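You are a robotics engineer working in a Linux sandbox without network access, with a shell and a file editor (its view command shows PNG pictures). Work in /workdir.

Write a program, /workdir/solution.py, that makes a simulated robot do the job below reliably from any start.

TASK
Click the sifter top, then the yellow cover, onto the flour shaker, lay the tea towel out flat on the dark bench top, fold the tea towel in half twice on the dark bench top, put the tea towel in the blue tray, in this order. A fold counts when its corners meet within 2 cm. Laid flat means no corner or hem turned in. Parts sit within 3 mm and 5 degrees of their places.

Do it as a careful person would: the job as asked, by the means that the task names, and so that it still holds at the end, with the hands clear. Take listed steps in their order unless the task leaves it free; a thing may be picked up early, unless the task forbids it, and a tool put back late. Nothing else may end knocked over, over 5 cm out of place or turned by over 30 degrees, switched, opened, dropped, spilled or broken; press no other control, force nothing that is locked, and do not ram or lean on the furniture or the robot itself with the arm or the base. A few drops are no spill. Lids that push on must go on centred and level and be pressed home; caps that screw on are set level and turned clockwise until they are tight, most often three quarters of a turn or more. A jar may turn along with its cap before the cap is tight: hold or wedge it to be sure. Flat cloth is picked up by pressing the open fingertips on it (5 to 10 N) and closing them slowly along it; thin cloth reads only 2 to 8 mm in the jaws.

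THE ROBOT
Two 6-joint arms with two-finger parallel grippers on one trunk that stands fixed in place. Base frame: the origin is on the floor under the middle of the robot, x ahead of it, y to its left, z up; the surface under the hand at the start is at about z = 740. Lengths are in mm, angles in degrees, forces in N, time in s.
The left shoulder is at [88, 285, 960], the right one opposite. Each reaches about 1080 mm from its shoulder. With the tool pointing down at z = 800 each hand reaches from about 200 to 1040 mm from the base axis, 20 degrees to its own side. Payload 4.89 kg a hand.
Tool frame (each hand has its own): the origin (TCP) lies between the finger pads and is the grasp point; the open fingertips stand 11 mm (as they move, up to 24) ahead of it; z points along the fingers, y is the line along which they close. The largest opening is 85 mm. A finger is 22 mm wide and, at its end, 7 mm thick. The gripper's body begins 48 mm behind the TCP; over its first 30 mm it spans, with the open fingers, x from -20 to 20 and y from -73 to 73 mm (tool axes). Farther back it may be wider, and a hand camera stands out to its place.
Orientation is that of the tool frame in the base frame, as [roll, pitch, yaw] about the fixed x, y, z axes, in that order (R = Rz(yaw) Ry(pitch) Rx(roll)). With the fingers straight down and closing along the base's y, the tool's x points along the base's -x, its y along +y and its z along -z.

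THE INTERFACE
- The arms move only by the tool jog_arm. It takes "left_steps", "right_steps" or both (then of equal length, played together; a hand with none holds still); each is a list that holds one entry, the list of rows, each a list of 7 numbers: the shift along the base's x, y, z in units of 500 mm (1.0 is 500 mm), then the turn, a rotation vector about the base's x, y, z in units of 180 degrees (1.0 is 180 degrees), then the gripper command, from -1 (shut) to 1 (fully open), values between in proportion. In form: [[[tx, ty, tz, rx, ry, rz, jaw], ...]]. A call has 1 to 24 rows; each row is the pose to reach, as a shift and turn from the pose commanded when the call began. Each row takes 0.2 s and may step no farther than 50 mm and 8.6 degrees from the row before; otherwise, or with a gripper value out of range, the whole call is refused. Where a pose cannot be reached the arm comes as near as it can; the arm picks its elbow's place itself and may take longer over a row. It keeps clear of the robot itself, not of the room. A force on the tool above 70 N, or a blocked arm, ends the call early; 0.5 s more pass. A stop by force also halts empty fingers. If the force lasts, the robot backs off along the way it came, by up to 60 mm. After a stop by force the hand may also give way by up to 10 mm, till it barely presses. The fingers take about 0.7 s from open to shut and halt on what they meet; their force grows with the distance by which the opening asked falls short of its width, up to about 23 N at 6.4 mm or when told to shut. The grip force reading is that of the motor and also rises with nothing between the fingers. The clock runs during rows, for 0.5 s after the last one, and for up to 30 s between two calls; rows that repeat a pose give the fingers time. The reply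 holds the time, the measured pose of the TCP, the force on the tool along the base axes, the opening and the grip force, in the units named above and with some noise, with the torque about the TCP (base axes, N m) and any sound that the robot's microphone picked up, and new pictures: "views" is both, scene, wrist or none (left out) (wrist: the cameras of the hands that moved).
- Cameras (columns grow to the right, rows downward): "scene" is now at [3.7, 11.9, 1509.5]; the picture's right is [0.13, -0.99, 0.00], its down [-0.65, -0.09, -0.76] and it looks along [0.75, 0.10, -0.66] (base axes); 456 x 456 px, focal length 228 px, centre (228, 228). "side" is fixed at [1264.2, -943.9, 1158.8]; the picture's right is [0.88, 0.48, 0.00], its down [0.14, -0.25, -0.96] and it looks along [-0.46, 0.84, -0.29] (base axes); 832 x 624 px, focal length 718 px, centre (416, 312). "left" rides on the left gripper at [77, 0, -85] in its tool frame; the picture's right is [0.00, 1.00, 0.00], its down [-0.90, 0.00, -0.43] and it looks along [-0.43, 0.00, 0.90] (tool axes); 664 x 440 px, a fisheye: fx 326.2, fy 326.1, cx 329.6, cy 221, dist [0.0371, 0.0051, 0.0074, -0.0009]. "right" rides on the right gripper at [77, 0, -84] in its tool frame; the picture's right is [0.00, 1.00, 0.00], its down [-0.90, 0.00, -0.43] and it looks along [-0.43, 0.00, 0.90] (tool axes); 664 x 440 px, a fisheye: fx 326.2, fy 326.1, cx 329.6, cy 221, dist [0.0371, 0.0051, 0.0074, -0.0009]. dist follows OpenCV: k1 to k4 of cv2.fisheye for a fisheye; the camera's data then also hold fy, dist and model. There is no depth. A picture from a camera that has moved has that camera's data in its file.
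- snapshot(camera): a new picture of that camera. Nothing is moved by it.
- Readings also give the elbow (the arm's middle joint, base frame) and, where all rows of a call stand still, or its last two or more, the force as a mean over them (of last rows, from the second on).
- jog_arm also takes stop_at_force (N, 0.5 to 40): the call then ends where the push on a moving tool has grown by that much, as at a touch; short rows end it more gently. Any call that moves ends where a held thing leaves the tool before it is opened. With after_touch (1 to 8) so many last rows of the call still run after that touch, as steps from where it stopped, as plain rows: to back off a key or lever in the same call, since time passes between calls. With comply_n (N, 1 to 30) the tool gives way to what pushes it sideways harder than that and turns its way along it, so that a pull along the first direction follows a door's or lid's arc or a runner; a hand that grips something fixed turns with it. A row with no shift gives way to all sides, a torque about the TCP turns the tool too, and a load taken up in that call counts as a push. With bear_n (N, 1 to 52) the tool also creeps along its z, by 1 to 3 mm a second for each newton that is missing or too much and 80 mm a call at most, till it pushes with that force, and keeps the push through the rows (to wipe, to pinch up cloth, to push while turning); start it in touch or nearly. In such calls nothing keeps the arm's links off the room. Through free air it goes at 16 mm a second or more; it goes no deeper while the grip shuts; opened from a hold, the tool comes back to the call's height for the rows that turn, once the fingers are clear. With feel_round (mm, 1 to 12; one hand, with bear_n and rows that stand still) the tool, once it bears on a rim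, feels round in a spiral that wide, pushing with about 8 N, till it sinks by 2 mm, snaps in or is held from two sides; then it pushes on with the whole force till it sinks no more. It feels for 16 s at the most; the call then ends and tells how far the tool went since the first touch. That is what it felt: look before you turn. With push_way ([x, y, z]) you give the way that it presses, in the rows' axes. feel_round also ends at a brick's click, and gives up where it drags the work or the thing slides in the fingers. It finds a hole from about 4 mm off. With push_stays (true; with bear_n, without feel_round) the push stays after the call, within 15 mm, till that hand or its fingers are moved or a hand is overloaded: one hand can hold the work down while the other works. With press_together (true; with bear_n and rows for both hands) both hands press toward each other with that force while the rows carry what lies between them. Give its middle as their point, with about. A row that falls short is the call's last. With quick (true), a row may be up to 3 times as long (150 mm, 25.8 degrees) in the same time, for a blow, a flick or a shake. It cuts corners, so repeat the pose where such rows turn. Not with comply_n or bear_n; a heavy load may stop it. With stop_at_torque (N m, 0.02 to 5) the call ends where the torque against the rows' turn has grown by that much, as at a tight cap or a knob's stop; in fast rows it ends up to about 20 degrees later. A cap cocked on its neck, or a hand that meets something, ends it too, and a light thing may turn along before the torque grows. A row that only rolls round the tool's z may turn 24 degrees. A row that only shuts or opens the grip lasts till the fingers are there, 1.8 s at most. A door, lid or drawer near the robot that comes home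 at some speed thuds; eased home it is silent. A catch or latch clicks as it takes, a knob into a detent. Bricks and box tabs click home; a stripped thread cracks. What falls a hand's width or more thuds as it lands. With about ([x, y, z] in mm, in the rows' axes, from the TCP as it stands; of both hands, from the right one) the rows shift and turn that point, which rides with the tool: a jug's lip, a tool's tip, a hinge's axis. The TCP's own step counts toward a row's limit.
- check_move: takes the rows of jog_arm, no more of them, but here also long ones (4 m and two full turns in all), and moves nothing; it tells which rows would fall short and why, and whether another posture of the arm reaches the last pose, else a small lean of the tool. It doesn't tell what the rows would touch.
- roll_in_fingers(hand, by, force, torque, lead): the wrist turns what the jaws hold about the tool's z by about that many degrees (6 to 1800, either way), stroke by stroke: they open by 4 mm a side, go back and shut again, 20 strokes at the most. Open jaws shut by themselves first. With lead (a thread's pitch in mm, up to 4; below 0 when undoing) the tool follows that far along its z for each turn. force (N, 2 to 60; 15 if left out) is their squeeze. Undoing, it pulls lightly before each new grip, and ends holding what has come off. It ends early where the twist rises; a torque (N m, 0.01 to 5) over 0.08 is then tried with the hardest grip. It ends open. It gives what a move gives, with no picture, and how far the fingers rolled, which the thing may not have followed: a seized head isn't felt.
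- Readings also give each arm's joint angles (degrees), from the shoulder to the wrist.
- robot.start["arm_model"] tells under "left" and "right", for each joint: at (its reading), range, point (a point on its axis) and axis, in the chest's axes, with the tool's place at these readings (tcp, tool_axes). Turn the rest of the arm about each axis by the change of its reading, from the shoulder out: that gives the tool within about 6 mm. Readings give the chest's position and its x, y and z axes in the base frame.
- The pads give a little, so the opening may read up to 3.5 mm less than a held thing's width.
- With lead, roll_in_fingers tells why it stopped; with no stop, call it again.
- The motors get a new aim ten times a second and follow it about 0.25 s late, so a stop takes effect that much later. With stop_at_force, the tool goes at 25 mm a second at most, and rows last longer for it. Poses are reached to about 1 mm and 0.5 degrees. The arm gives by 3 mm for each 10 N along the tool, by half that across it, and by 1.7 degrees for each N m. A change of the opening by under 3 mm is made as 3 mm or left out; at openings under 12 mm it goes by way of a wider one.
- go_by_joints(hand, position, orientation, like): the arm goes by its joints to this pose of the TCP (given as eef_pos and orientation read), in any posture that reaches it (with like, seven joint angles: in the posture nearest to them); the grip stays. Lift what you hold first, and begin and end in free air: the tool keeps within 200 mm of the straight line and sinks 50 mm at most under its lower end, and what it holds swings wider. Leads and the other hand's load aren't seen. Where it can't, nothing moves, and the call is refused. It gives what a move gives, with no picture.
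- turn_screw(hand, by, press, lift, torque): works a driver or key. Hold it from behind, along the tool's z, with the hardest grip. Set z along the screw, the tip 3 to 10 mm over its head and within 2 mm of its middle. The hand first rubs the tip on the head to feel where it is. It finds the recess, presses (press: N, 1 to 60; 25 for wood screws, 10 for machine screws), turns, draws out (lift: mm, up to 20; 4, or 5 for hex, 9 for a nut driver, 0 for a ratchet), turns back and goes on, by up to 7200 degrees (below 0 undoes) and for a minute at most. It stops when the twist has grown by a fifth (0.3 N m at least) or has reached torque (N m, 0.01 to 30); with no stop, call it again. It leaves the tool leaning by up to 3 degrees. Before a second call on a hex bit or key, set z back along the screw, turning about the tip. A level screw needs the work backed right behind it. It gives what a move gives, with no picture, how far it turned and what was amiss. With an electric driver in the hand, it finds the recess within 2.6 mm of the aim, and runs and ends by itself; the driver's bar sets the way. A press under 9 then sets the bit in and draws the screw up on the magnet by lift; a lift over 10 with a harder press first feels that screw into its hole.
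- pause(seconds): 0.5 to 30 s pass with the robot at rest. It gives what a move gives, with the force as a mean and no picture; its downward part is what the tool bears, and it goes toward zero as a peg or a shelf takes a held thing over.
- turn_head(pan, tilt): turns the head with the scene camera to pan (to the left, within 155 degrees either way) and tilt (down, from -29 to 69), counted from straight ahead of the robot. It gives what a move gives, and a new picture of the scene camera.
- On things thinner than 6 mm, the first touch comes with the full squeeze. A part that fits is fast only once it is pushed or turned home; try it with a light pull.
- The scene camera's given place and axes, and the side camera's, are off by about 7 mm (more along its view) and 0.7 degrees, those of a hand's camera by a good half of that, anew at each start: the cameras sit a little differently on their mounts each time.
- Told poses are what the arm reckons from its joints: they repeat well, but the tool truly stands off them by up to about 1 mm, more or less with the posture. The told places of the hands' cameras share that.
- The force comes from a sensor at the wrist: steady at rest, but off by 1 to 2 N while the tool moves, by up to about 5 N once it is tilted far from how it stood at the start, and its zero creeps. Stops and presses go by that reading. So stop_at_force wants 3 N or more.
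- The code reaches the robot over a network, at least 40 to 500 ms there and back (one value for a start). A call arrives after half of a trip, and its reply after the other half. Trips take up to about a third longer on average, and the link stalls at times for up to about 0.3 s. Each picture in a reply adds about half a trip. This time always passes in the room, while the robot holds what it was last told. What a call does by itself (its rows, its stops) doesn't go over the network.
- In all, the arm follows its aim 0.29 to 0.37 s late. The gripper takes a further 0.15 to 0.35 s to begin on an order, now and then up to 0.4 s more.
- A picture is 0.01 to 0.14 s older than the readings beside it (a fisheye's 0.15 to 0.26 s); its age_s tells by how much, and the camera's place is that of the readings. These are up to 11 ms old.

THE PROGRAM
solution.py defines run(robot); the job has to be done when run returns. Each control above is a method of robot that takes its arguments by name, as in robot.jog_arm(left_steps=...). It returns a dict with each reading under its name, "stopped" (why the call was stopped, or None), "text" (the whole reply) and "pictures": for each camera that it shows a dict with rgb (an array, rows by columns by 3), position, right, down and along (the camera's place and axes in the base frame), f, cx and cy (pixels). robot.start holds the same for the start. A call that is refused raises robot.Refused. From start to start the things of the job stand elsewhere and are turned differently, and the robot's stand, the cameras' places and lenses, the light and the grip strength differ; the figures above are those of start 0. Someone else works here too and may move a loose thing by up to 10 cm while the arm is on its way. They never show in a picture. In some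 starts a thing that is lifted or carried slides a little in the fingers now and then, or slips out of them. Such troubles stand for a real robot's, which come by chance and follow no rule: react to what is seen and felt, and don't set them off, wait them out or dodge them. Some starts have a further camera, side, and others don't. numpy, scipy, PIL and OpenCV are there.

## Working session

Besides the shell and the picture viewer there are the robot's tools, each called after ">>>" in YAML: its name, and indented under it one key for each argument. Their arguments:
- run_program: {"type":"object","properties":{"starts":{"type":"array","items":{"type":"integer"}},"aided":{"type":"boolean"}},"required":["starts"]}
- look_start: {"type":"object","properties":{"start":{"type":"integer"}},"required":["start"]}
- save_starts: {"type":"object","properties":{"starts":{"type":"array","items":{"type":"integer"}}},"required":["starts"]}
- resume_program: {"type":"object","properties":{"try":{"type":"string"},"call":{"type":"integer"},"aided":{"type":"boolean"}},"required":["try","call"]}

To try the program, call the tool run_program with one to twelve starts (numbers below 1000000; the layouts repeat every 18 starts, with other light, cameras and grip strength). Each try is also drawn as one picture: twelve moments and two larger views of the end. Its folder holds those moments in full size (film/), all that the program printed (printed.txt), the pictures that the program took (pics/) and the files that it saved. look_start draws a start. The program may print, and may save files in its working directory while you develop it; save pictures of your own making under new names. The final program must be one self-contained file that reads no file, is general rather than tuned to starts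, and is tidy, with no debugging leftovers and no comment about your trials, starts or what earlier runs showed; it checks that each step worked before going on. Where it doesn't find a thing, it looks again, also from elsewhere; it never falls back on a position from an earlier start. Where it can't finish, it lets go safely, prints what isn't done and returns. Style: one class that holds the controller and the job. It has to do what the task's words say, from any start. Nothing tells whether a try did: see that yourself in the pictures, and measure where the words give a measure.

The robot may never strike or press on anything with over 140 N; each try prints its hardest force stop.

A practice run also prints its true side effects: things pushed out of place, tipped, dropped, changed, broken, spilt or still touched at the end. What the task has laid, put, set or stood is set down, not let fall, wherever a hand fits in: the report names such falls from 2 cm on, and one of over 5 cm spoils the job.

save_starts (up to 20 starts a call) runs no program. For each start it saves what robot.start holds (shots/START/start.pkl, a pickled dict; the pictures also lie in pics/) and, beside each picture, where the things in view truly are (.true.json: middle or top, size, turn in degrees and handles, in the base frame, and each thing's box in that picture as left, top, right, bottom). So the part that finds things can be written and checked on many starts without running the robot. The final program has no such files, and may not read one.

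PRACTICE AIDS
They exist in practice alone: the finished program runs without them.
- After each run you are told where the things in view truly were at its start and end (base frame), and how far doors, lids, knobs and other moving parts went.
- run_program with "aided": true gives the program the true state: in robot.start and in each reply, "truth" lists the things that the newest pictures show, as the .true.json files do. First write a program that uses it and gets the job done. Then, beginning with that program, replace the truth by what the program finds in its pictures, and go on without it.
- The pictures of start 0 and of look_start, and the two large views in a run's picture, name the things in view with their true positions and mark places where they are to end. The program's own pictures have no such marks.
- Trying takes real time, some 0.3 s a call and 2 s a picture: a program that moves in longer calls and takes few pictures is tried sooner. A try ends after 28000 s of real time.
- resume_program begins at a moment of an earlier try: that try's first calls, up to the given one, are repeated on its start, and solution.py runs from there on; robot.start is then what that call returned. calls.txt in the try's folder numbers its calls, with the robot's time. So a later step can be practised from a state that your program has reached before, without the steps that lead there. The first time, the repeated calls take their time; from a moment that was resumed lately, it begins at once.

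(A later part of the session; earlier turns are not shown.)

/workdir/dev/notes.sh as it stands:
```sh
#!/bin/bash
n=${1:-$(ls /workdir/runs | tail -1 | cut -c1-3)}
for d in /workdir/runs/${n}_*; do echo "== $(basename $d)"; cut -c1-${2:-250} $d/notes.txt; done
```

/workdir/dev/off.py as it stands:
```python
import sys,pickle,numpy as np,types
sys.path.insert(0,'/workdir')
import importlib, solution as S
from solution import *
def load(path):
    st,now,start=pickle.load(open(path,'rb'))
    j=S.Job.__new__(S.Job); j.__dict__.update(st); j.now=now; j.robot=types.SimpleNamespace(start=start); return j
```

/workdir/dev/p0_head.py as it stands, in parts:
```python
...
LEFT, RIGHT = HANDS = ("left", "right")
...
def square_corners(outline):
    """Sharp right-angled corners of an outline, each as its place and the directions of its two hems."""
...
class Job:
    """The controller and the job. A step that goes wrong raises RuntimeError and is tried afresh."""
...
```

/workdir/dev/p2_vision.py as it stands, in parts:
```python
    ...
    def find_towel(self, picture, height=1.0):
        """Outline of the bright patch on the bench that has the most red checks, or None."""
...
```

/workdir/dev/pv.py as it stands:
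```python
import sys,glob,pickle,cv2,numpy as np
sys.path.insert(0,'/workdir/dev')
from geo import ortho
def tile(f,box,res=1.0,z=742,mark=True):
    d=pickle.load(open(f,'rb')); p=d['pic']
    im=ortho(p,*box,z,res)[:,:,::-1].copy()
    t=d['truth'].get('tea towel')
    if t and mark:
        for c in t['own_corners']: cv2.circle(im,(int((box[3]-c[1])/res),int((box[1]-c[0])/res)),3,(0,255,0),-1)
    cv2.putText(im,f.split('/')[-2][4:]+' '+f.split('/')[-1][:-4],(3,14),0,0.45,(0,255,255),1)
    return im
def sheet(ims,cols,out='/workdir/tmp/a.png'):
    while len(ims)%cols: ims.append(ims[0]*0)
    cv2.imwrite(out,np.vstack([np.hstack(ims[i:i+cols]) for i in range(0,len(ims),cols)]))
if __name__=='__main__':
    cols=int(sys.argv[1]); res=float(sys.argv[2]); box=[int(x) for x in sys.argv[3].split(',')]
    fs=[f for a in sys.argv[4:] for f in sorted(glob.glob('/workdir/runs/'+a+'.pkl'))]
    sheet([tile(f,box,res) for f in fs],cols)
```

>>> run_program:
  starts: [0,1,2,4,8,13,15,17]
  aided: true

```text
start 0: the program ran to its end; ended at 810 s after 347 calls; force stops 0; side effects: none; picture: runs/016_start0/film.png
truly, at the start (base frame, mm): flour shaker middle [653.0, 537.0, 784.0], turned -114.0 degrees; sifter top middle [682.0, 343.0, 751.0], turned 150.0 degrees; shaker cover middle [765.0, 599.0, 747.0], turned 11.0 degrees; tea towel middle [860.0, 106.0, 760.0], its own corners [[804.0, 229.0, 741.0], [800.0, 120.0, 741.0], [970.0, 1.0, 741.0], [823.0, 46.0, 773.0]], 20% lying open; dark bench top top [885.0, 100.0, 740.0], turned -90.0 degrees; linen tray top [780.0, -245.0, 744.0], turned -90.0 degrees; blue tray middle [780.0, -245.0, 755.0], turned -90.0 degrees
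truly, at the end (base frame, mm): flour shaker middle [925.0, 570.0, 784.0], turned -114.0 degrees; sifter top middle [925.0, 570.0, 832.0], turned 146.0 degrees; shaker cover middle [925.0, 570.0, 842.0], turned 13.0 degrees; tea towel middle [718.0, 312.0, 751.0], its own corners [[703.0, 424.0, 772.0], [740.0, 276.0, 754.0], [782.0, 131.0, 741.0], [774.0, 160.0, 758.0]], 29% lying open; dark bench top top [885.0, 100.0, 740.0], turned -90.0 degrees; linen tray top [780.0, -245.0, 744.0], turned -90.0 degrees; blue tray middle [780.0, -245.0, 755.0], turned -90.0 degrees

start 1: the program ran to its end; ended at 873 s after 386 calls; force stops 0; side effects: none; picture: runs/016_start1/film.png
truly, at the start (base frame, mm): flour shaker middle [832.0, 403.0, 784.0], turned 114.0 degrees; sifter top middle [701.0, 624.0, 751.0], turned -149.0 degrees; shaker cover middle [743.0, 432.0, 747.0], turned -81.0 degrees; tea towel middle [831.0, 166.0, 761.0], its own corners [[798.0, 280.0, 741.0], [765.0, 195.0, 741.0], [935.0, 70.0, 741.0], [820.0, 113.0, 773.0]], 19% lying open; dark bench top top [885.0, 100.0, 740.0], turned -90.0 degrees; linen tray top [780.0, -245.0, 744.0], turned -90.0 degrees; blue tray middle [780.0, -245.0, 755.0], turned -90.0 degrees
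truly, at the end (base frame, mm): flour shaker middle [924.0, 573.0, 784.0], turned 115.0 degrees; sifter top middle [924.0, 573.0, 831.0], turned -150.0 degrees; shaker cover middle [924.0, 573.0, 841.0], turned -81.0 degrees; tea towel middle [838.0, 151.0, 744.0], its own corners [[681.0, 372.0, 742.0], [981.0, 352.0, 741.0], [965.0, -76.0, 751.0], [733.0, -42.0, 741.0]], 87% lying open; dark bench top top [885.0, 100.0, 740.0], turned -90.0 degrees; linen tray top [780.0, -245.0, 744.0], turned -90.0 degrees; blue tray middle [780.0, -245.0, 755.0], turned -90.0 degrees

start 2: the program ran to its end; ended at 831 s after 320 calls; force stops 0; side effects: none; picture: runs/016_start2/film.png
truly, at the start (base frame, mm): flour shaker middle [834.0, 428.0, 784.0], turned 172.0 degrees; sifter top middle [637.0, 635.0, 751.0], turned 76.0 degrees; shaker cover middle [740.0, 408.0, 747.0], turned -52.0 degrees; tea towel middle [920.0, 249.0, 762.0], its own corners [[906.0, 372.0, 743.0], [867.0, 278.0, 741.0], [1002.0, 139.0, 741.0], [894.0, 172.0, 769.0]], 17% lying open; dark bench top top [885.0, 200.0, 740.0], turned -90.0 degrees; linen tray top [780.0, -145.0, 744.0], turned -90.0 degrees; blue tray middle [780.0, -145.0, 755.0], turned -90.0 degrees
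truly, at the end (base frame, mm): flour shaker middle [926.0, 671.0, 784.0], turned 172.0 degrees; sifter top middle [926.0, 671.0, 831.0], turned 76.0 degrees; shaker cover middle [926.0, 671.0, 841.0], turned -53.0 degrees; tea towel middle [884.0, 261.0, 746.0], its own corners [[692.0, 452.0, 747.0], [979.0, 415.0, 753.0], [972.0, 0.0, 747.0], [912.0, 267.0, 749.0]], 48% lying open; dark bench top top [885.0, 200.0, 740.0], turned -90.0 degrees; linen tray top [780.0, -145.0, 744.0], turned -90.0 degrees; blue tray middle [780.0, -145.0, 755.0], turned -90.0 degrees

start 4: the program ran to its end; ended at 849 s after 334 calls; force stops 0; side effects: none; picture: runs/016_start4/film.png
truly, at the start (base frame, mm): flour shaker middle [917.0, 555.0, 784.0], turned 132.0 degrees; sifter top middle [867.0, 379.0, 751.0], turned 164.0 degrees; shaker cover middle [649.0, 433.0, 747.0], turned -78.0 degrees; tea towel middle [885.0, 186.0, 762.0], its own corners [[887.0, 308.0, 741.0], [835.0, 232.0, 741.0], [954.0, 75.0, 741.0], [844.0, 107.0, 768.0]], 17% lying open; dark bench top top [885.0, 150.0, 740.0], turned -90.0 degrees; linen tray top [780.0, -195.0, 744.0], turned -90.0 degrees; blue tray middle [780.0, -195.0, 755.0], turned -90.0 degrees
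truly, at the end (base frame, mm): flour shaker middle [919.0, 556.0, 784.0], turned 133.0 degrees; sifter top middle [919.0, 556.0, 831.0], turned 169.0 degrees; shaker cover middle [919.0, 556.0, 841.0], turned -79.0 degrees; tea towel middle [826.0, 173.0, 743.0], its own corners [[983.0, -35.0, 747.0], [692.0, -15.0, 752.0], [682.0, 275.0, 744.0], [979.0, 344.0, 760.0]], 84% lying open; dark bench top top [885.0, 150.0, 740.0], turned -90.0 degrees; linen tray top [780.0, -195.0, 744.0], turned -90.0 degrees; blue tray middle [780.0, -195.0, 755.0], turned -90.0 degrees

start 8: the program ran to its end; ended at 548 s after 255 calls; force stops 0; side effects: none; picture: runs/016_start8/film.png
truly, at the start (base frame, mm): flour shaker middle [740.0, 505.0, 784.0], turned -53.0 degrees; sifter top middle [847.0, 653.0, 751.0], turned -52.0 degrees; shaker cover middle [726.0, 636.0, 747.0], turned -70.0 degrees; tea towel middle [880.0, 198.0, 762.0], its own corners [[869.0, 319.0, 741.0], [824.0, 225.0, 741.0], [948.0, 86.0, 741.0], [873.0, 159.0, 779.0]], 19% lying open; dark bench top top [885.0, 200.0, 740.0], turned -90.0 degrees; linen tray top [780.0, -145.0, 744.0], turned -90.0 degrees; blue tray middle [780.0, -145.0, 755.0], turned -90.0 degrees
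truly, at the end (base frame, mm): flour shaker middle [924.0, 669.0, 784.0], turned -51.0 degrees; sifter top middle [924.0, 669.0, 831.0], turned -50.0 degrees; shaker cover middle [924.0, 669.0, 841.0], turned -72.0 degrees; tea towel middle [693.0, 277.0, 744.0], its own corners [[724.0, 553.0, 741.0], [772.0, 289.0, 755.0], [603.0, 28.0, 742.0], [829.0, 190.0, 743.0]], 45% lying open; dark bench top top [885.0, 200.0, 740.0], turned -90.0 degrees; linen tray top [780.0, -145.0, 744.0], turned -90.0 degrees; blue tray middle [780.0, -145.0, 755.0], turned -90.0 degrees

start 13: the program ran to its end; ended at 988 s after 388 calls; force stops 0; side effects: none; picture: runs/016_start13/film.png
truly, at the start (base frame, mm): flour shaker middle [899.0, 462.0, 784.0], turned 29.0 degrees; sifter top middle [710.0, 516.0, 751.0], turned -3.0 degrees; shaker cover middle [823.0, 612.0, 747.0], turned -24.0 degrees; tea towel middle [829.0, 247.0, 761.0], its own corners [[829.0, 364.0, 741.0], [812.0, 261.0, 741.0], [906.0, 131.0, 741.0], [835.0, 216.0, 780.0]], 18% lying open; dark bench top top [885.0, 150.0, 740.0], turned -90.0 degrees; linen tray top [780.0, -195.0, 744.0], turned -90.0 degrees; blue tray middle [780.0, -195.0, 755.0], turned -90.0 degrees
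truly, at the end (base frame, mm): flour shaker middle [925.0, 623.0, 784.0], turned 29.0 degrees; sifter top middle [925.0, 623.0, 831.0], turned -3.0 degrees; shaker cover middle [925.0, 623.0, 841.0], turned -29.0 degrees; tea towel middle [708.0, 312.0, 753.0], its own corners [[685.0, 258.0, 788.0], [671.0, 471.0, 768.0], [659.0, 170.0, 772.0], [807.0, 164.0, 741.0]], 35% lying open; dark bench top top [885.0, 150.0, 740.0], turned -90.0 degrees; linen tray top [780.0, -195.0, 744.0], turned -90.0 degrees; blue tray middle [780.0, -195.0, 755.0], turned -90.0 degrees

start 15: the program ran to its end; ended at 333 s after 167 calls; force stops 0; side effects: none; picture: runs/016_start15/film.png
truly, at the start (base frame, mm): flour shaker middle [708.0, 327.0, 784.0], turned -50.0 degrees; sifter top middle [735.0, 459.0, 751.0], turned 171.0 degrees; shaker cover middle [735.0, 608.0, 747.0], turned -6.0 degrees; tea towel middle [830.0, 204.0, 761.0], its own corners [[818.0, 326.0, 741.0], [769.0, 244.0, 741.0], [903.0, 84.0, 754.0], [823.0, 116.0, 776.0]], 19% lying open; dark bench top top [885.0, 200.0, 740.0], turned -90.0 degrees; linen tray top [780.0, -145.0, 744.0], turned -90.0 degrees; blue tray middle [780.0, -145.0, 755.0], turned -90.0 degrees
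truly, at the end (base frame, mm): flour shaker middle [709.0, 328.0, 784.0], turned -51.0 degrees; sifter top middle [742.0, 180.0, 751.0], turned -156.0 degrees; shaker cover middle [710.0, 329.0, 834.0], turned -11.0 degrees; tea towel middle [830.0, 204.0, 761.0], its own corners [[818.0, 326.0, 741.0], [769.0, 244.0, 741.0], [903.0, 84.0, 754.0], [823.0, 116.0, 776.0]], 19% lying open; dark bench top top [885.0, 200.0, 740.0], turned -90.0 degrees; linen tray top [780.0, -145.0, 744.0], turned -90.0 degrees; blue tray middle [780.0, -145.0, 755.0], turned -90.0 degrees

start 17: the program ran to its end; ended at 757 s after 341 calls; force stops 0; side effects: none; picture: runs/016_start17/film.png
truly, at the start (base frame, mm): flour shaker middle [752.0, 362.0, 784.0], turned -174.0 degrees; sifter top middle [653.0, 409.0, 751.0], turned 110.0 degrees; shaker cover middle [672.0, 506.0, 747.0], turned -134.0 degrees; tea towel middle [859.0, 151.0, 762.0], its own corners [[792.0, 249.0, 741.0], [802.0, 155.0, 741.0], [988.0, 105.0, 741.0], [855.0, 83.0, 762.0]], 18% lying open; dark bench top top [885.0, 100.0, 740.0], turned -90.0 degrees; linen tray top [780.0, -245.0, 744.0], turned -90.0 degrees; blue tray middle [780.0, -245.0, 755.0], turned -90.0 degrees
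truly, at the end (base frame, mm): flour shaker middle [926.0, 573.0, 784.0], turned -174.0 degrees; sifter top middle [926.0, 573.0, 831.0], turned 110.0 degrees; shaker cover middle [926.0, 573.0, 841.0], turned -134.0 degrees; tea towel middle [703.0, 274.0, 751.0], its own corners [[700.0, 431.0, 769.0], [731.0, 264.0, 745.0], [775.0, 63.0, 748.0], [804.0, 127.0, 741.0]], 35% lying open; dark bench top top [885.0, 100.0, 740.0], turned -90.0 degrees; linen tray top [780.0, -245.0, 744.0], turned -90.0 degrees; blue tray middle [780.0, -245.0, 755.0], turned -90.0 degrees
```

```bash
cd /workdir; dev/notes.sh 016 150 | grep -v CHECK
```

```text
== 016_start0
look #59 t94 None [122,180,194,270] 44 | open 0.20 top 59 gaps [83, 109, 157, 186, 207, 282]
pinch #64 t110 [23,23] 
trail #68 t122 393 | open 0.39 top 45
pinch #76 t143 [23,23] 
trail #80 t156 415 | open 0.36 top 33
pinch #88 t172 [23,22] 
trail #92 t184 431 | open 0.28 top 44
pinch #97 t200 [60,6] 
bared #106 t217 387 | open 0.52 top 33
pinch #111 t234 [21,22] 
look #121 t253 None [271,406,326,421] 17 | open 0.90 top 26 sides [308 422 234 394]
pinch #126 t262 [23,22] 
trail #130 t275 398 | open 0.31 top 35
pinch #138 t297 [23,23] 
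trail #142 t309 393 | open 0.44 top 35
pinch #150 t324 [7,23] 
the pinch caught no cloth #150 t324 
look #155 t332 None [294,196,328,423] 51 | open 0.45 top 43 gaps [168, 179, 270, 293, 347, 383]
pinch #160 t342 [28,12] 
trail #164 t355 359 | open 0.28 top 45
pinch #172 t376 [28,23] 
trail #176 t388 404 | open 0.36 top 50
pinch #184 t409 [23,23] 
trail #188 t420 350 | open 0.34 top 47
the towel does not hang free #191 t426 
look #196 t433 None [176,337,141,300] 35 | open 0.34 top 47 gaps [83, 95, 146, 183, 272, 289]
pinch #201 t448 [32,6] 
trail #205 t461 387 | open 0.32 top 37
pinch #213 t481 [37,4] 
trail #217 t493 362 | open 0.39 top 37
pinch #225 t514 [69,7] 
trail #229 t527 354 | open 0.37 top 38
the towel does not hang free #232 t533 
look #237 t541 None [216,431,150,254] 56 | open 0.39 top 38 gaps [61, 70, 289, 318, 320, 338]
pinch #242 t552 [16,23] 
trail #246 t564 460 | open 0.54 top 36
pinch #251 t575 [0,18] 
the pinch caught no cloth #251 t575 
look #257 t586 None [299,435,241,502] 167 | open 0.53 top 28 gaps [160, 161, 183, 319, 343, 502]
pinch #262 t596 [12,23] 
the left hand lost its load #263 t600 
look #268 t608 None [122,118,184,269] 23 | open 0.21 top 55 gaps [22, 70, 91, 115, 134, 203]
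pinch #273 t617 [28,22] 
trail #277 t629 342 | open 0.30 top 48
pinch #285 t651 [23,23] 
trail #289 t664 372 | open 0.36 top 43
pinch #297 t686 [21,23] 
trail #301 t697 378 | open 0.35 top 34
the towel does not hang free #304 t703 
look #309 t710 None [182,402,186,245] 36 | open 0.35 top 41 gaps [97, 124, 174, 223, 264, 319]
pinch #314 t722 [44,9] 
trail #318 t735 372 | open 0.34 top 37
pinch #326 t757 [28,4] 
trail #330 t769 398 | open 0.36 top 33
pinch #338 t790 [32,23] 
trail #342 t802 337 | open 0.28 top 44
the towel does not hang free #345 t808 
== 016_start1
the left hand lost its load #15 t25 
the left hand lost its load #26 t45 
look #81 t132 None [104,183,131,240] 26 | open 0.19 top 74 gaps [91, 103, 126, 171, 211, 250]
pinch #86 t143 [43,39] 
trail #90 t155 418 | open 0.39 top 44
pinch #98 t171 [26,38] 
trail #102 t183 280 | open 0.29 top 53
pinch #110 t199 [23,39] 
trail #114 t211 441 | open 0.45 top 35
pinch #119 t222 [0,31] 
the pinch caught no cloth #119 t222 
look #125 t232 None [299,95,364,647] 111 | open 0.45 top 37 gaps [98, 180, 193, 252, 266, 430]
pinch #130 t248 [23,38] 
trail #134 t261 416 | open 0.35 top 34
pinch #142 t282 [23,4] 
trail #146 t294 416 | open 0.41 top 33
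pinch #154 t311 [13,39] 
the left hand lost its load #155 t314 
look #160 t322 None [227,157,161,163] 49 | open 0.23 top 50 gaps [46, 83, 113, 119, 128, 145]
pinch #165 t337 [23,39] 
trail #169 t348 282 | open 0.24 top 52
pinch #177 t370 [20,39] 
trail #181 t381 379 | open 0.37 top 48
pinch #189 t402 [36,4] 
trail #193 t414 326 | open 0.32 top 45
the towel does not hang free #196 t419 
look #201 t426 None [306,89,192,460] 112 | open 0.32 top 41 gaps [85, 97, 181, 189, 241, 314]
pinch #206 t436 [99,33] 
trail #210 t449 382 | open 0.36 top 43
pinch #218 t468 [50,5] 
trail #222 t480 421 | open 0.40 top 42
pinch #230 t497 [17,39] 
the left hand lost its load #232 t506 
look #237 t513 None [286,169,198,548] 45 | open 0.41 top 46 gaps [146, 178, 217, 301, 303, 445]
pinch #242 t529 [26,39] 
trail #246 t542 467 | open 0.35 top 30
pinch #251 t557 [43,4] 
bared #260 t576 401 | open 0.56 top 26
pinch #265 t587 [17,39] 
look #275 t606 None [276,393,316,436] 20 | open 0.89 top 23 sides [308 422 255 411]
pinch #280 t622 [23,12] 
trail #284 t634 495 | open 0.37 top 36
pinch #289 t644 [40,39] 
bared #298 t661 399 | open 0.56 top 25
pinch #303 t673 [17,38] 
look #313 t693 None [281,385,318,437] 21 | open 0.89 top 21 sides [303 422 254 416]
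pinch #318 t702 [20,39] 
trail #322 t715 505 | open 0.38 top 34
pinch #327 t730 [40,6] 
bared #336 t746 401 | open 0.58 top 33
pinch #341 t757 [17,38] 
look #351 t777 None [266,382,318,432] 19 | open 0.86 top 22 sides [300 425 244 416]
pinch #356 t793 [20,39] 
trail #360 t805 505 | open 0.40 top 35
pinch #365 t831 [40,4] 
bared #374 t848 401 | open 0.57 top 33
pinch #379 t860 [17,39] 
== 016_start13
look #59 t107 None [96,134,261,318] 88 | open 0.18 top 62 gaps [63, 104, 117, 153, 160, 245]
pinch #64 t124 [24,28] 
trail #68 t137 406 | open 0.36 top 36
pinch #76 t158 [19,30] 
trail #80 t171 386 | open 0.39 top 39
pinch #88 t194 [29,30] 
trail #92 t208 347 | open 0.36 top 44
the towel does not hang free #95 t215 
look #100 t223 None [197,395,168,384] 72 | open 0.37 top 44 gaps [27, 89, 253, 265, 308, 325]
pinch #105 t240 [29,30] 
trail #109 t254 426 | open 0.41 top 65
pinch #117 t272 [19,30] 
trail #121 t284 441 | open 0.36 top 26
pinch #129 t301 [24,30] 
trail #133 t313 392 | open 0.39 top 39
the towel does not hang free #136 t320 
look #141 t328 None [172,298,169,401] 54 | open 0.40 top 39 gaps [73, 93, 248, 291, 318, 364]
pinch #146 t345 [40,30] 
trail #150 t358 407 | open 0.34 top 36
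pinch #158 t382 [19,30] 
trail #162 t394 382 | open 0.28 top 43
pinch #170 t412 [35,29] 
trail #174 t425 411 | open 0.35 top 35
the towel does not hang free #177 t431 
look #182 t439 None [198,494,194,215] 51 | open 0.36 top 40 gaps [125, 162, 172, 289, 292, 381]
pinch #187 t451 [77,25] 
trail #191 t465 433 | open 0.35 top 52
pinch #199 t485 [24,30] 
trail #203 t498 363 | open 0.27 top 39
pinch #211 t516 [32,30] 
trail #215 t528 422 | open 0.38 top 44
pinch #220 t540 [24,30] 
bared #229 t560 358 | open 0.49 top 37
pinch #234 t578 [35,30] 
look #244 t600 None [246,425,172,291] 28 | open 0.40 top 33 gaps [182, 207, 253, 298, 367, 512]
pinch #249 t611 [29,30] 
trail #253 t625 512 | open 0.36 top 33
pinch #258 t637 [24,30] 
bared #267 t656 408 | open 0.57 top 23
pinch #272 t670 [0,19] 
the pinch caught no cloth #272 t670 
look #278 t684 None [246,249,212,507] 49 | open 0.53 top 35 gaps [177, 187, 245, 317, 421, 500]
pinch #283 t696 [24,30] 
trail #287 t710 454 | open 0.35 top 40
pinch #292 t727 [29,30] 
bared #301 t746 386 | open 0.53 top 26
pinch #306 t764 [29,30] 
look #316 t787 None [1023,583,250,546] 554 | open 0.40 top 36 gaps [179, 211, 222, 281, 401, 504]
pinch #321 t803 [29,30] 
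trail #325 t816 474 | open 0.36 top 31
pinch #330 t834 [19,30] 
bared #339 t854 393 | open 0.54 top 30
stopped in row 1 (left hand): the held thing left the tool; the commanded pose is now the measured one #344 t871 
look #350 t884 None [237,225,251,537] 44 | open 0.51 top 32 gaps [179, 215, 244, 352, 403, 504]
pinch #355 t896 [29,29] 
trail #359 t909 437 | open 0.31 top 44
pinch #367 t928 [24,29] 
trail #371 t941 321 | open 0.27 top 52
pinch #379 t964 [24,30] 
trail #383 t978 346 | open 0.34 top 48
the towel does not hang free #386 t985 
== 016_start15
the left hand lost its load #31 t64 
the sifter is not to be seen #53 t107 
the sifter is not to be seen #77 t155 
the cover did not go onto the shaker #102 t206 
the cover did not snap on #125 t251 
the cover is not to be seen #145 t288 
Traceback (most recent call last):
  File "solution.py", line 1001, in run
    j.clear_bench()
    ~~~~~~~~~~~~~^^
  File "solution.py", line 686, in clear_bench
    place = self.locate("shaker")
  File "solution.py", line 581, in locate
    raise RuntimeError(f"the {name} is not to be seen")
RuntimeError: the shaker is not to be seen

== 016_start17
look #59 t98 None [93,155,159,267] 28 | open 0.18 top 61 gaps [91, 94, 136, 178, 192, 243]
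pinch #64 t108 [21,42] 
trail #68 t121 452 | open 0.37 top 38
pinch #73 t132 [21,42] 
bared #82 t150 411 | open 0.58 top 28
pinch #87 t162 [25,42] 
look #97 t183 None [302,428,351,267] 53 | open 0.59 top 23 gaps [125, 302, 303, 304, 423, 531]
pinch #102 t194 [21,41] 
trail #106 t206 476 | open 0.37 top 27
pinch #111 t218 [21,42] 
bared #120 t236 290 | open 0.50 top 35
no second corner lies bare #120 t236 
look #126 t245 None [240,452,270,283] 42 | open 0.49 top 35 gaps [213, 218, 225, 289, 421, 507]
pinch #131 t256 [25,42] 
trail #135 t269 496 | open 0.42 top 31
pinch #140 t281 [21,42] 
bared #149 t298 395 | open 0.51 top 27
pinch #154 t310 [15,38] 
look #164 t331 None [334,85,276,529] 21 | open 0.47 top 29 gaps [175, 245, 300, 301, 419, 528]
pinch #169 t342 [25,42] 
trail #173 t354 506 | open 0.35 top 38
pinch #178 t365 [29,42] 
bared #187 t382 394 | open 0.58 top 33
pinch #192 t395 [25,42] 
look #202 t415 None [433,1,290,557] 24 | open 0.48 top 23 gaps [167, 244, 300, 307, 416, 530]
pinch #207 t426 [21,42] 
trail #211 t439 458 | open 0.35 top 35
pinch #216 t455 [29,42] 
bared #225 t472 379 | open 0.52 top 40
pinch #230 t485 [15,42] 
look #240 t506 None [263,410,303,235] 18 | open 0.50 top 31 gaps [211, 227, 287, 291, 408, 488]
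pinch #245 t516 [21,42] 
trail #249 t530 434 | open 0.40 top 45
pinch #257 t548 [25,42] 
trail #261 t561 323 | open 0.36 top 51
pinch #269 t578 [15,42] 
trail #273 t590 390 | open 0.33 top 53
the towel does not hang free #276 t596 
look #281 t604 None [123,308,196,319] 35 | open 0.33 top 50 gaps [111, 126, 144, 199, 267, 310]
pinch #286 t621 [32,41] 
trail #290 t634 364 | open 0.34 top 53
pinch #298 t652 [8,42] 
the pinch caught no cloth #298 t652 
look #303 t660 None [157,418,237,316] 118 | open 0.36 top 38 gaps [78, 95, 214, 214, 250, 274]
pinch #308 t675 [55,7] 
trail #312 t688 401 | open 0.40 top 38
pinch #320 t705 [21,42] 
trail #324 t718 442 | open 0.36 top 31
pinch #332 t736 [21,42] 
trail #336 t748 397 | open 0.34 top 41
the towel does not hang free #339 t754 
== 016_start2
look #59 t117 None [82,136,202,257] 40 | open 0.17 top 65 gaps [101, 112, 116, 193, 202, 252]
pinch #64 t130 [16,41] 
trail #68 t143 433 | open 0.35 top 33
pinch #76 t170 [24,41] 
trail #80 t183 386 | open 0.38 top 39
pinch #88 t202 [28,41] 
trail #92 t214 385 | open 0.37 top 43
the towel does not hang free #95 t221 
look #100 t231 None [254,264,215,320] 28 | open 0.39 top 42 gaps [105, 143, 192, 277, 379, 453]
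pinch #105 t243 [20,40] 
trail #109 t257 512 | open 0.43 top 35
[876.  79. 748.] is out of the right hand's reach #109 t257 
look #115 t270 None [221,563,219,245] 48 | open 0.45 top 35 gaps [144, 198, 277, 326, 327, 517]
pinch #120 t283 [24,41] 
trail #124 t297 462 | open 0.33 top 42
[822. 111. 748.] is out of the right hand's reach #124 t297 
look #130 t310 None [172,485,174,234] 16 | open 0.34 top 41 gaps [147, 171, 197, 287, 368, 481]
pinch #135 t328 [32,5] 
trail #139 t342 501 | open 0.37 top 37
pinch #144 t357 [28,41] 
bared #153 t377 403 | open 0.57 top 30
pinch #158 t391 [24,41] 
look #168 t414 None [306,130,264,533] 15 | open 0.48 top 26 gaps [165, 273, 289, 294, 418, 531]
pinch #173 t427 [24,41] 
trail #177 t440 501 | open 0.44 top 38
pinch #182 t452 [24,42] 
bared #191 t473 406 | open 0.57 top 31
pinch #196 t487 [20,40] 
look #206 t510 None [280,133,274,510] 12 | open 0.46 top 32 gaps [165, 268, 277, 283, 414, 515]
pinch #211 t523 [20,41] 
trail #215 t536 426 | open 0.40 top 32
pinch #223 t561 [56,4] 
trail #227 t574 323 | open 0.34 top 69
pinch #235 t599 [24,41] 
trail #239 t612 397 | open 0.37 top 40
the towel does not hang free #242 t619 
look #247 t628 None [177,291,158,477] 30 | open 0.38 top 40 gaps [97, 134, 207, 242, 340, 369]
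pinch #252 t645 [28,16] 
trail #256 t659 461 | open 0.36 top 37
pinch #261 t672 [28,41] 
bared #270 t693 398 | open 0.49 top 42
pinch #275 t706 [20,41] 
look #285 t730 None [330,135,245,551] 36 | open 0.46 top 29 gaps [177, 263, 276, 278, 415, 523]
pinch #290 t746 [36,4] 
trail #294 t760 504 | open 0.43 top 27
pinch #299 t779 [24,41] 
bared #308 t800 404 | open 0.55 top 26
pinch #313 t814 [20,41] 
== 016_start4
look #49 t86 None [91,170,144,249] 21 | open 0.17 top 61 gaps [92, 117, 128, 197, 207, 242]
pinch #54 t99 [16,22] 
trail #58 t112 425 | open 0.41 top 39
pinch #66 t134 [28,22] 
trail #70 t146 320 | open 0.35 top 37
pinch #78 t168 [20,22] 
trail #82 t181 450 | open 0.44 top 37
pinch #87 t193 [0,17] 
the pinch caught no cloth #87 t193 
look #93 t204 None [162,243,383,466] 136 | open 0.44 top 38 gaps [108, 146, 207, 241, 312, 420]
pinch #98 t222 [24,22] 
trail #102 t235 425 | open 0.40 top 41
pinch #110 t252 [0,17] 
the pinch caught no cloth #110 t252 
look #115 t260 None [175,212,350,452] 80 | open 0.41 top 39 gaps [58, 203, 210, 267, 361, 406]
pinch #120 t272 [28,22] 
trail #124 t285 431 | open 0.47 top 38
pinch #132 t303 [0,18] 
the pinch caught no cloth #132 t303 
look #137 t311 None [203,259,293,417] 31 | open 0.48 top 39 gaps [83, 173, 191, 250, 352, 416]
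pinch #142 t328 [28,22] 
trail #146 t341 421 | open 0.47 top 39
pinch #154 t358 [0,18] 
the pinch caught no cloth #154 t358 
look #159 t366 None [216,257,235,431] 25 | open 0.48 top 38 gaps [131, 164, 186, 244, 350, 392]
pinch #164 t382 [44,2] 
trail #168 t395 414 | open 0.31 top 56
pinch #176 t417 [20,22] 
trail #180 t429 355 | open 0.29 top 52
stopped in row 1 (left hand): the held thing left the tool; the commanded pose is now the measured one #188 t448 
look #193 t457 None [217,543,154,241] 110 | open 0.29 top 50 gaps [76, 116, 148, 171, 210, 318]
pinch #198 t474 [24,22] 
trail #202 t487 415 | open 0.45 top 39
pinch #210 t511 [24,22] 
trail #214 t524 406 | open 0.39 top 37
pinch #222 t542 [24,22] 
trail #226 t554 343 | open 0.31 top 36
the towel does not hang free #229 t560 
look #234 t568 None [126,313,134,417] 33 | open 0.32 top 36 gaps [60, 163, 167, 223, 303, 360]
pinch #239 t585 [44,4] 
trail #243 t598 386 | open 0.31 top 30
pinch #251 t621 [20,22] 
trail #255 t633 384 | open 0.27 top 55
pinch #263 t656 [24,22] 
trail #267 t668 341 | open 0.28 top 40
the towel does not hang free #270 t674 
look #275 t683 None [131,132,333,424] 86 | open 0.29 top 40 gaps [35, 89, 121, 213, 285, 311]
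pinch #280 t700 [24,22] 
trail #284 t714 390 | open 0.27 top 36
pinch #292 t736 [32,22] 
trail #296 t748 414 | open 0.42 top 46
pinch #304 t771 [20,22] 
trail #308 t784 444 | open 0.35 top 36
pinch #313 t796 [20,22] 
bared #322 t815 379 | open 0.49 top 32
pinch #327 t834 [20,22] 
== 016_start8
look #59 t98 None [173,211,118,278] 83 | open 0.19 top 65 gaps [90, 104, 111, 164, 186, 246]
pinch #64 t110 [23,42] 
trail #68 t122 469 | open 0.41 top 41
pinch #73 t133 [20,43] 
bared #82 t151 408 | open 0.58 top 24
pinch #87 t168 [23,22] 
look #97 t188 None [272,175,321,572] 61 | open 0.59 top 19 gaps [131, 292, 303, 306, 417, 528]
pinch #102 t198 [20,43] 
trail #106 t211 505 | open 0.41 top 25
[876.  90. 748.] is out of the right hand's reach #106 t211 
look #112 t222 None [257,539,224,162] 22 | open 0.41 top 25 gaps [171, 209, 244, 282, 414, 525]
pinch #117 t233 [23,43] 
trail #121 t246 511 | open 0.37 top 34
[841.  68. 748.] is out of the right hand's reach #121 t246 
look #127 t257 None [231,532,276,121] 16 | open 0.38 top 28 gaps [153, 199, 253, 279, 406, 531]
pinch #132 t268 [33,42] 
trail #136 t280 481 | open 0.30 top 46
pinch #141 t296 [23,23] 
bared #150 t313 280 | open 0.44 top 29
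no second corner lies bare #150 t313 
look #156 t323 None [220,433,298,195] 23 | open 0.42 top 34 gaps [125, 208, 252, 290, 404, 527]
pinch #161 t334 [26,43] 
trail #165 t347 472 | open 0.35 top 36
pinch #170 t358 [0,35] 
the pinch caught no cloth #170 t358 
look #176 t370 None [238,404,193,385] 64 | open 0.36 top 34 gaps [74, 181, 251, 257, 323, 504]
pinch #181 t382 [26,42] 
trail #185 t395 497 | open 0.32 top 32
pinch #190 t407 [17,42] 
bared #199 t425 281 | open 0.43 top 26
no second corner lies bare #199 t425 
look #205 t434 None [244,129,289,519] 29 | open 0.41 top 29 gaps [127, 212, 276, 282, 408, 518]
pinch #210 t445 [23,43] 
trail #214 t458 506 | open 0.33 top 29
pinch #219 t469 [20,43] 
bared #228 t487 252 | open 0.41 top 24
no second corner lies bare #228 t487 
look #234 t496 None [306,382,168,443] 85 | open 0.39 top 29 gaps [126, 199, 277, 281, 407, 534]
pinch #239 t508 [26,43] 
trail #243 t521 503 | open 0.35 top 32
pinch #248 t532 [13,43] 
the right hand lost its load #252 t543 
```

```bash
cd /workdir; python3 dev/pv.py 6 2.2 560,1040,-130,620 '016_start0/0[689]*trail*' '016_start0/1[34]*trail*' '016_start0/16*trail*' '016_start4/0[578]*trail*' '016_start4/1[025]*trail*' '016_start13/0[689]*trail*' '016_start1/090*trail*' '016_start1/1[01]*trail*'; cp tmp/a.png tmp/b.png;  python3 dev/pv.py 6 2.2 560,1040,-130,620 '016_start0/106*' '016_start0/121*' '016_start1/260*' '016_start1/275*' '016_start17/082*' '016_start17/097*' '016_start17/149*' '016_start17/164*' '016_start2/153*' '016_start2/168*' '016_start8/082*' '016_start8/097*' '016_start8/150*' '016_start8/199*' '016_start8/228*' '016_start17/120*' '016_start13/301*' '016_start13/316*'
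```

```text
(no output)
```

View /workdir/tmp/b.png

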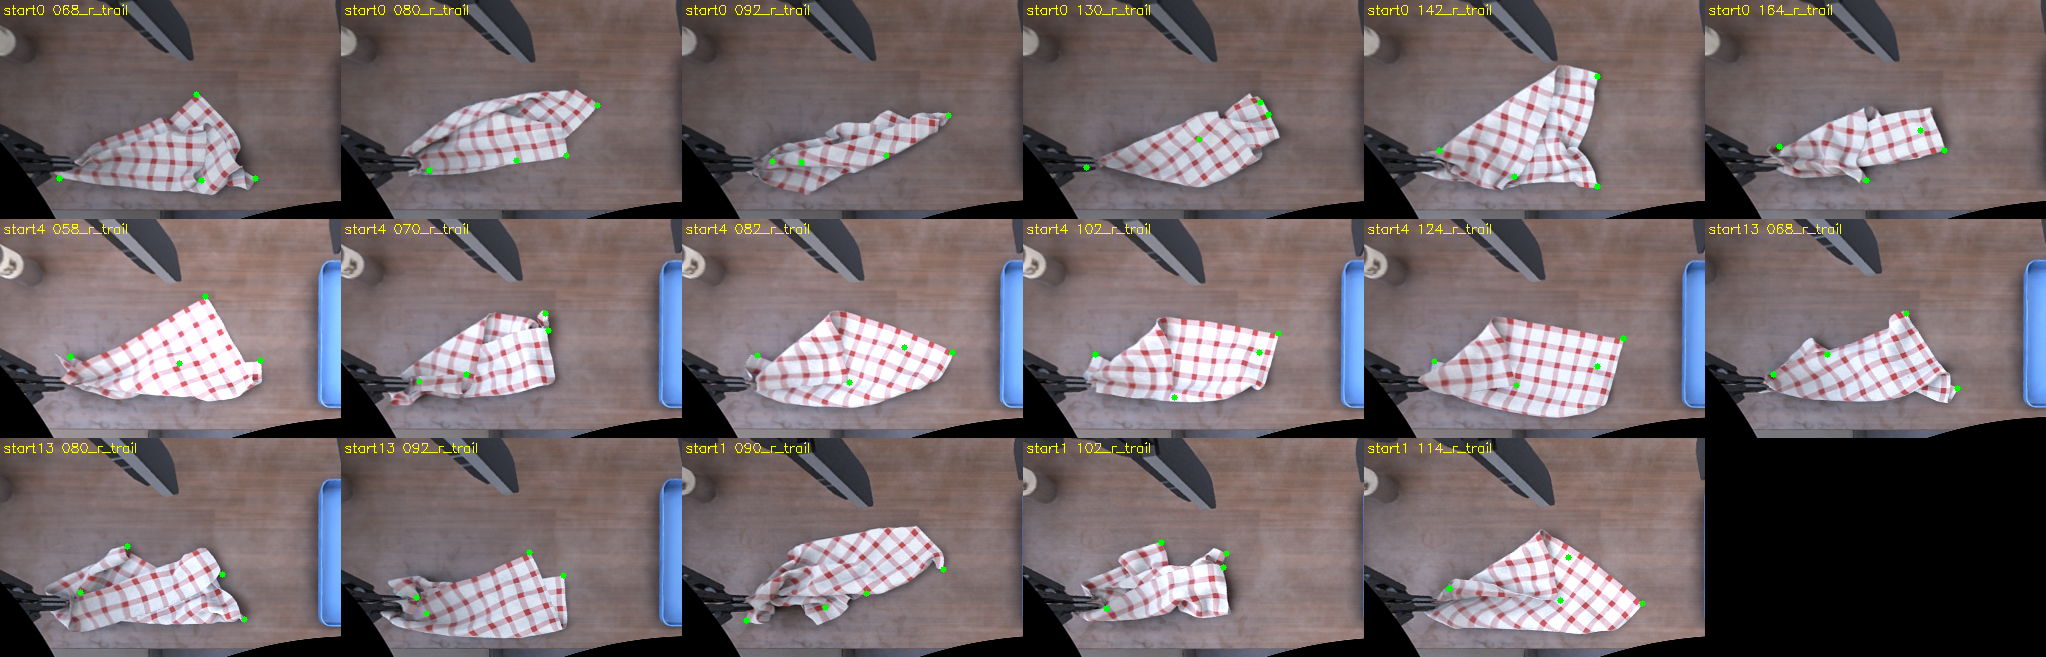

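View /workdir/tmp/a.png

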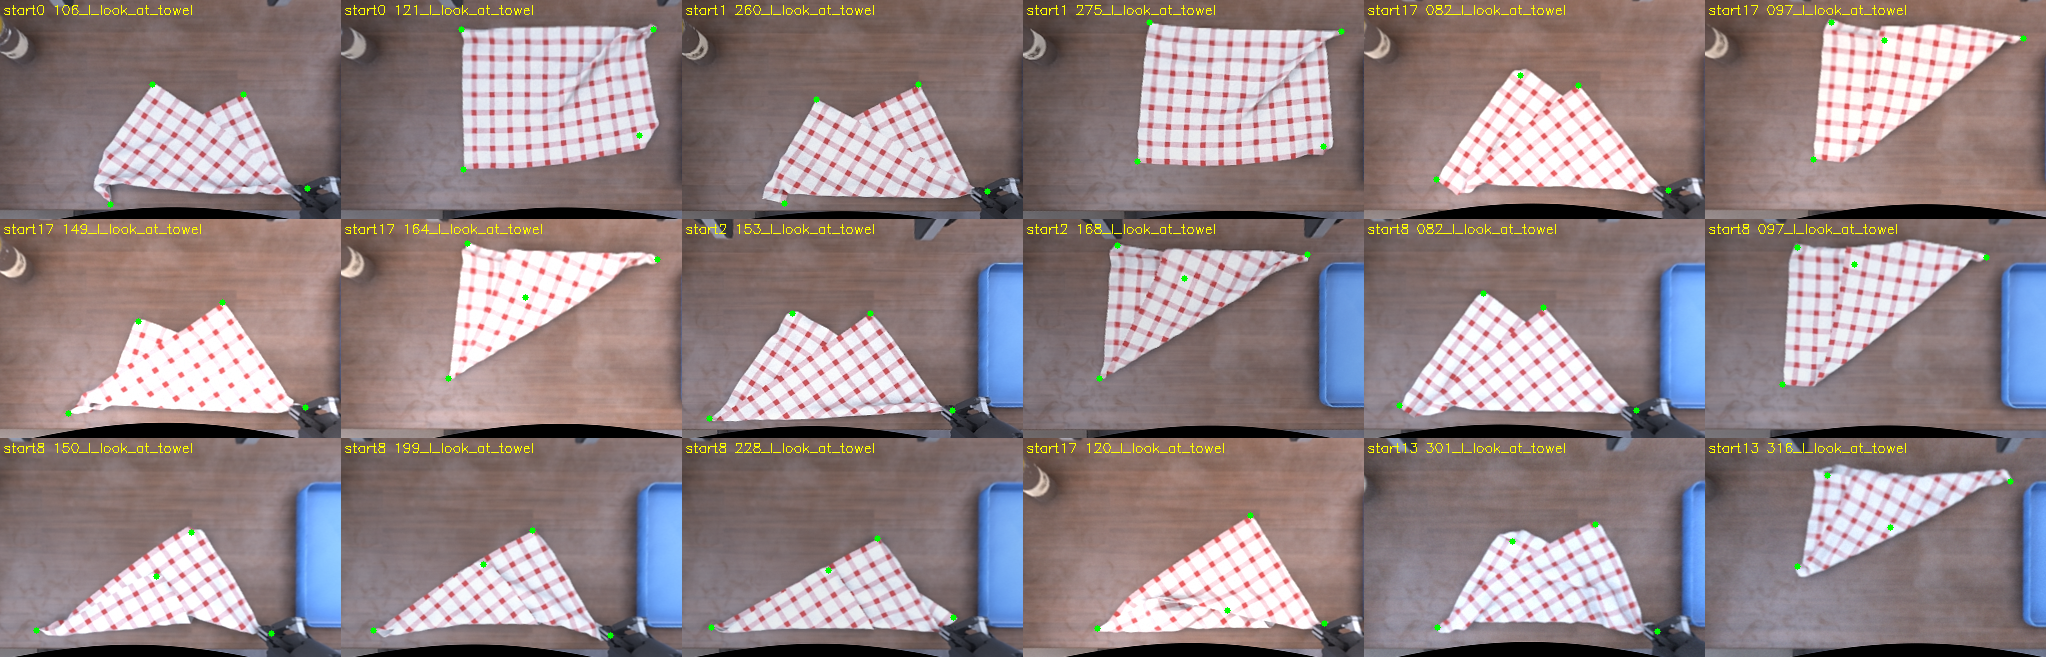

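```bash
cd /workdir; grep -h CHECKPOINT runs/016_*/notes.txt | cut -c1-60 | tr '\n' ';'; echo; cat > dev/an.py <<'E'
import sys,glob; sys.path.insert(0,'/workdir/dev')
from off import *
def get(f,h=3.0):
    d=pickle.load(open(f,'rb')); j=S.Job.__new__(S.Job); j.__dict__.update(d['state'])
    return j,d,j.find_towel(d['pic'],h),np.array(d['truth']['tea towel']['own_corners'])
if __name__=='__main__':
  rows=[]
  for f in sorted(glob.glob('/workdir/runs/01[36]_*/*_r_trail.pkl')):
    j,d,o,T=get(f); hand=j.aim[LEFT][0]
    L=np.linalg.norm(o-hand[:2],axis=1).max(); k=np.linalg.norm(T[:,:2]-hand[:2],axis=1).argmin(); dk=np.linalg.norm(T[k,:2]-hand[:2])
    sq=[]
    for c,*h in square_corners(o):
        if any(np.linalg.norm(c-x)<20 for x in sq): continue
        sq.append(c)
    out=[]
    for c in sq:
        e=np.linalg.norm(T[:,:2]-c,axis=1); i=e.argmin()
        rel='x' if e[i]>12 else 'H' if i==k else 'diag' if (i-k)%4==2 else 'long' if {i,k} in ({1,2},{0,3}) else 'short'
        out.append('%s%d'%(rel,np.linalg.norm(c-hand[:2])))
    rows.append((int(L),int(dk),' '.join(out)))
  for r in sorted(rows): print(*r,end=' | ')
E
python3 dev/an.py; python3 dev/pv.py 6 2.2 560,1040,-130,620 '016_start17/1[37]*trail*' '016_start17/106*trail*' '016_start2/1[037]*trail*' '016_start2/294*' '016_start8/1[019]*trail*' '016_start8/2*trail*'  '016_start1/28*trail*' '016_start1/3*trail*' '016_start13/253*' '013_start0/125*'
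```

```text
CHECKPOINT lids call 56 t=89 real 163;CHECKPOINT end call 347 t=810 real 3254;CHECKPOINT lids call 78 t=126 real 225;CHECKPOINT end call 386 t=873 real 3377;CHECKPOINT lids call 56 t=102 real 171;CHECKPOINT end call 388 t=988 real 4002;CHECKPOINT lids call 56 t=92 real 163;CHECKPOINT end call 341 t=757 real 3088;CHECKPOINT lids call 56 t=112 real 191;CHECKPOINT end call 320 t=830 real 3209;CHECKPOINT lids call 46 t=80 real 146;CHECKPOINT end call 334 t=848 real 3259;CHECKPOINT lids call 56 t=93 real 167;CHECKPOINT end call 255 t=548 real 2168;
280 102 short280 | 281 16 x281 | 320 96  | 323 47 x77 | 324 23  | 324 25  | 324 33  | 336 33 x293 | 341 34  | 342 94 diag342 | 343 30 x340 | 345 2  | 348 32  | 349 21 diag287 | 354 27 long354 | 354 34 x322 | 358 40 long358 x349 | 362 26  | 363 29  | 364 26 long320 | 365 35 diag364 x361 | 370 78  | 371 98  | 372 40 x371 | 376 58 x318 | 378 30  | 380 54  | 380 95  | 382 48  | 386 36 diag385 x324 | 386 39  | 386 66 x175 | 387 41 x363 | 389 21  | 391 104  | 392 48 long309 | 394 32 long341 | 395 30 diag395 | 396 24 diag396 x320 | 396 30 long364 | 397 17 long320 | 397 31 diag397 | 398 30 x398 | 400 86 x362 diag400 | 402 31  | 402 37  | 406 22  | 406 48  | 406 59 diag406 x352 | 411 35 short198 | 413 41  | 414 26 x374 | 415 26 diag414 | 415 27 diag413 | 415 31  | 417 46  | 420 32  | 420 35  | 420 36 diag420 | 420 42 x318 diag420 | 424 65 diag424 | 425 61 long357 | 425 65 diag425 long310 | 426 28  | 430 29  | 430 50 diag430 | 431 46 diag431 | 433 27 long401 | 434 41 x369 | 436 25  | 440 38 diag440 | 441 29  | 441 30  | 444 27  | 450 39 diag450 | 450 64 diag450 | 454 22 x428 diag454 | 457 30  | 460 58  | 460 67 diag460 | 461 22  | 462 31 x379 | 465 52  | 467 24  | 468 2 diag468 | 469 35 diag469 | 469 36 diag469 | 470 34  | 471 34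  | 472 40 x415 | 473 36  | 475 29  | 477 41  | 480 35 long319 | 494 30  | 495 19 diag495 | 497 27  | 500 27 long335 | 500 28 x389 | 503 27  | 503 30  | 505 22  | 505 29  | 505 29  | 505 30  | 506 24  | 506 32  | 512 10 diag512 | 512 19  | 513 24  | 
```

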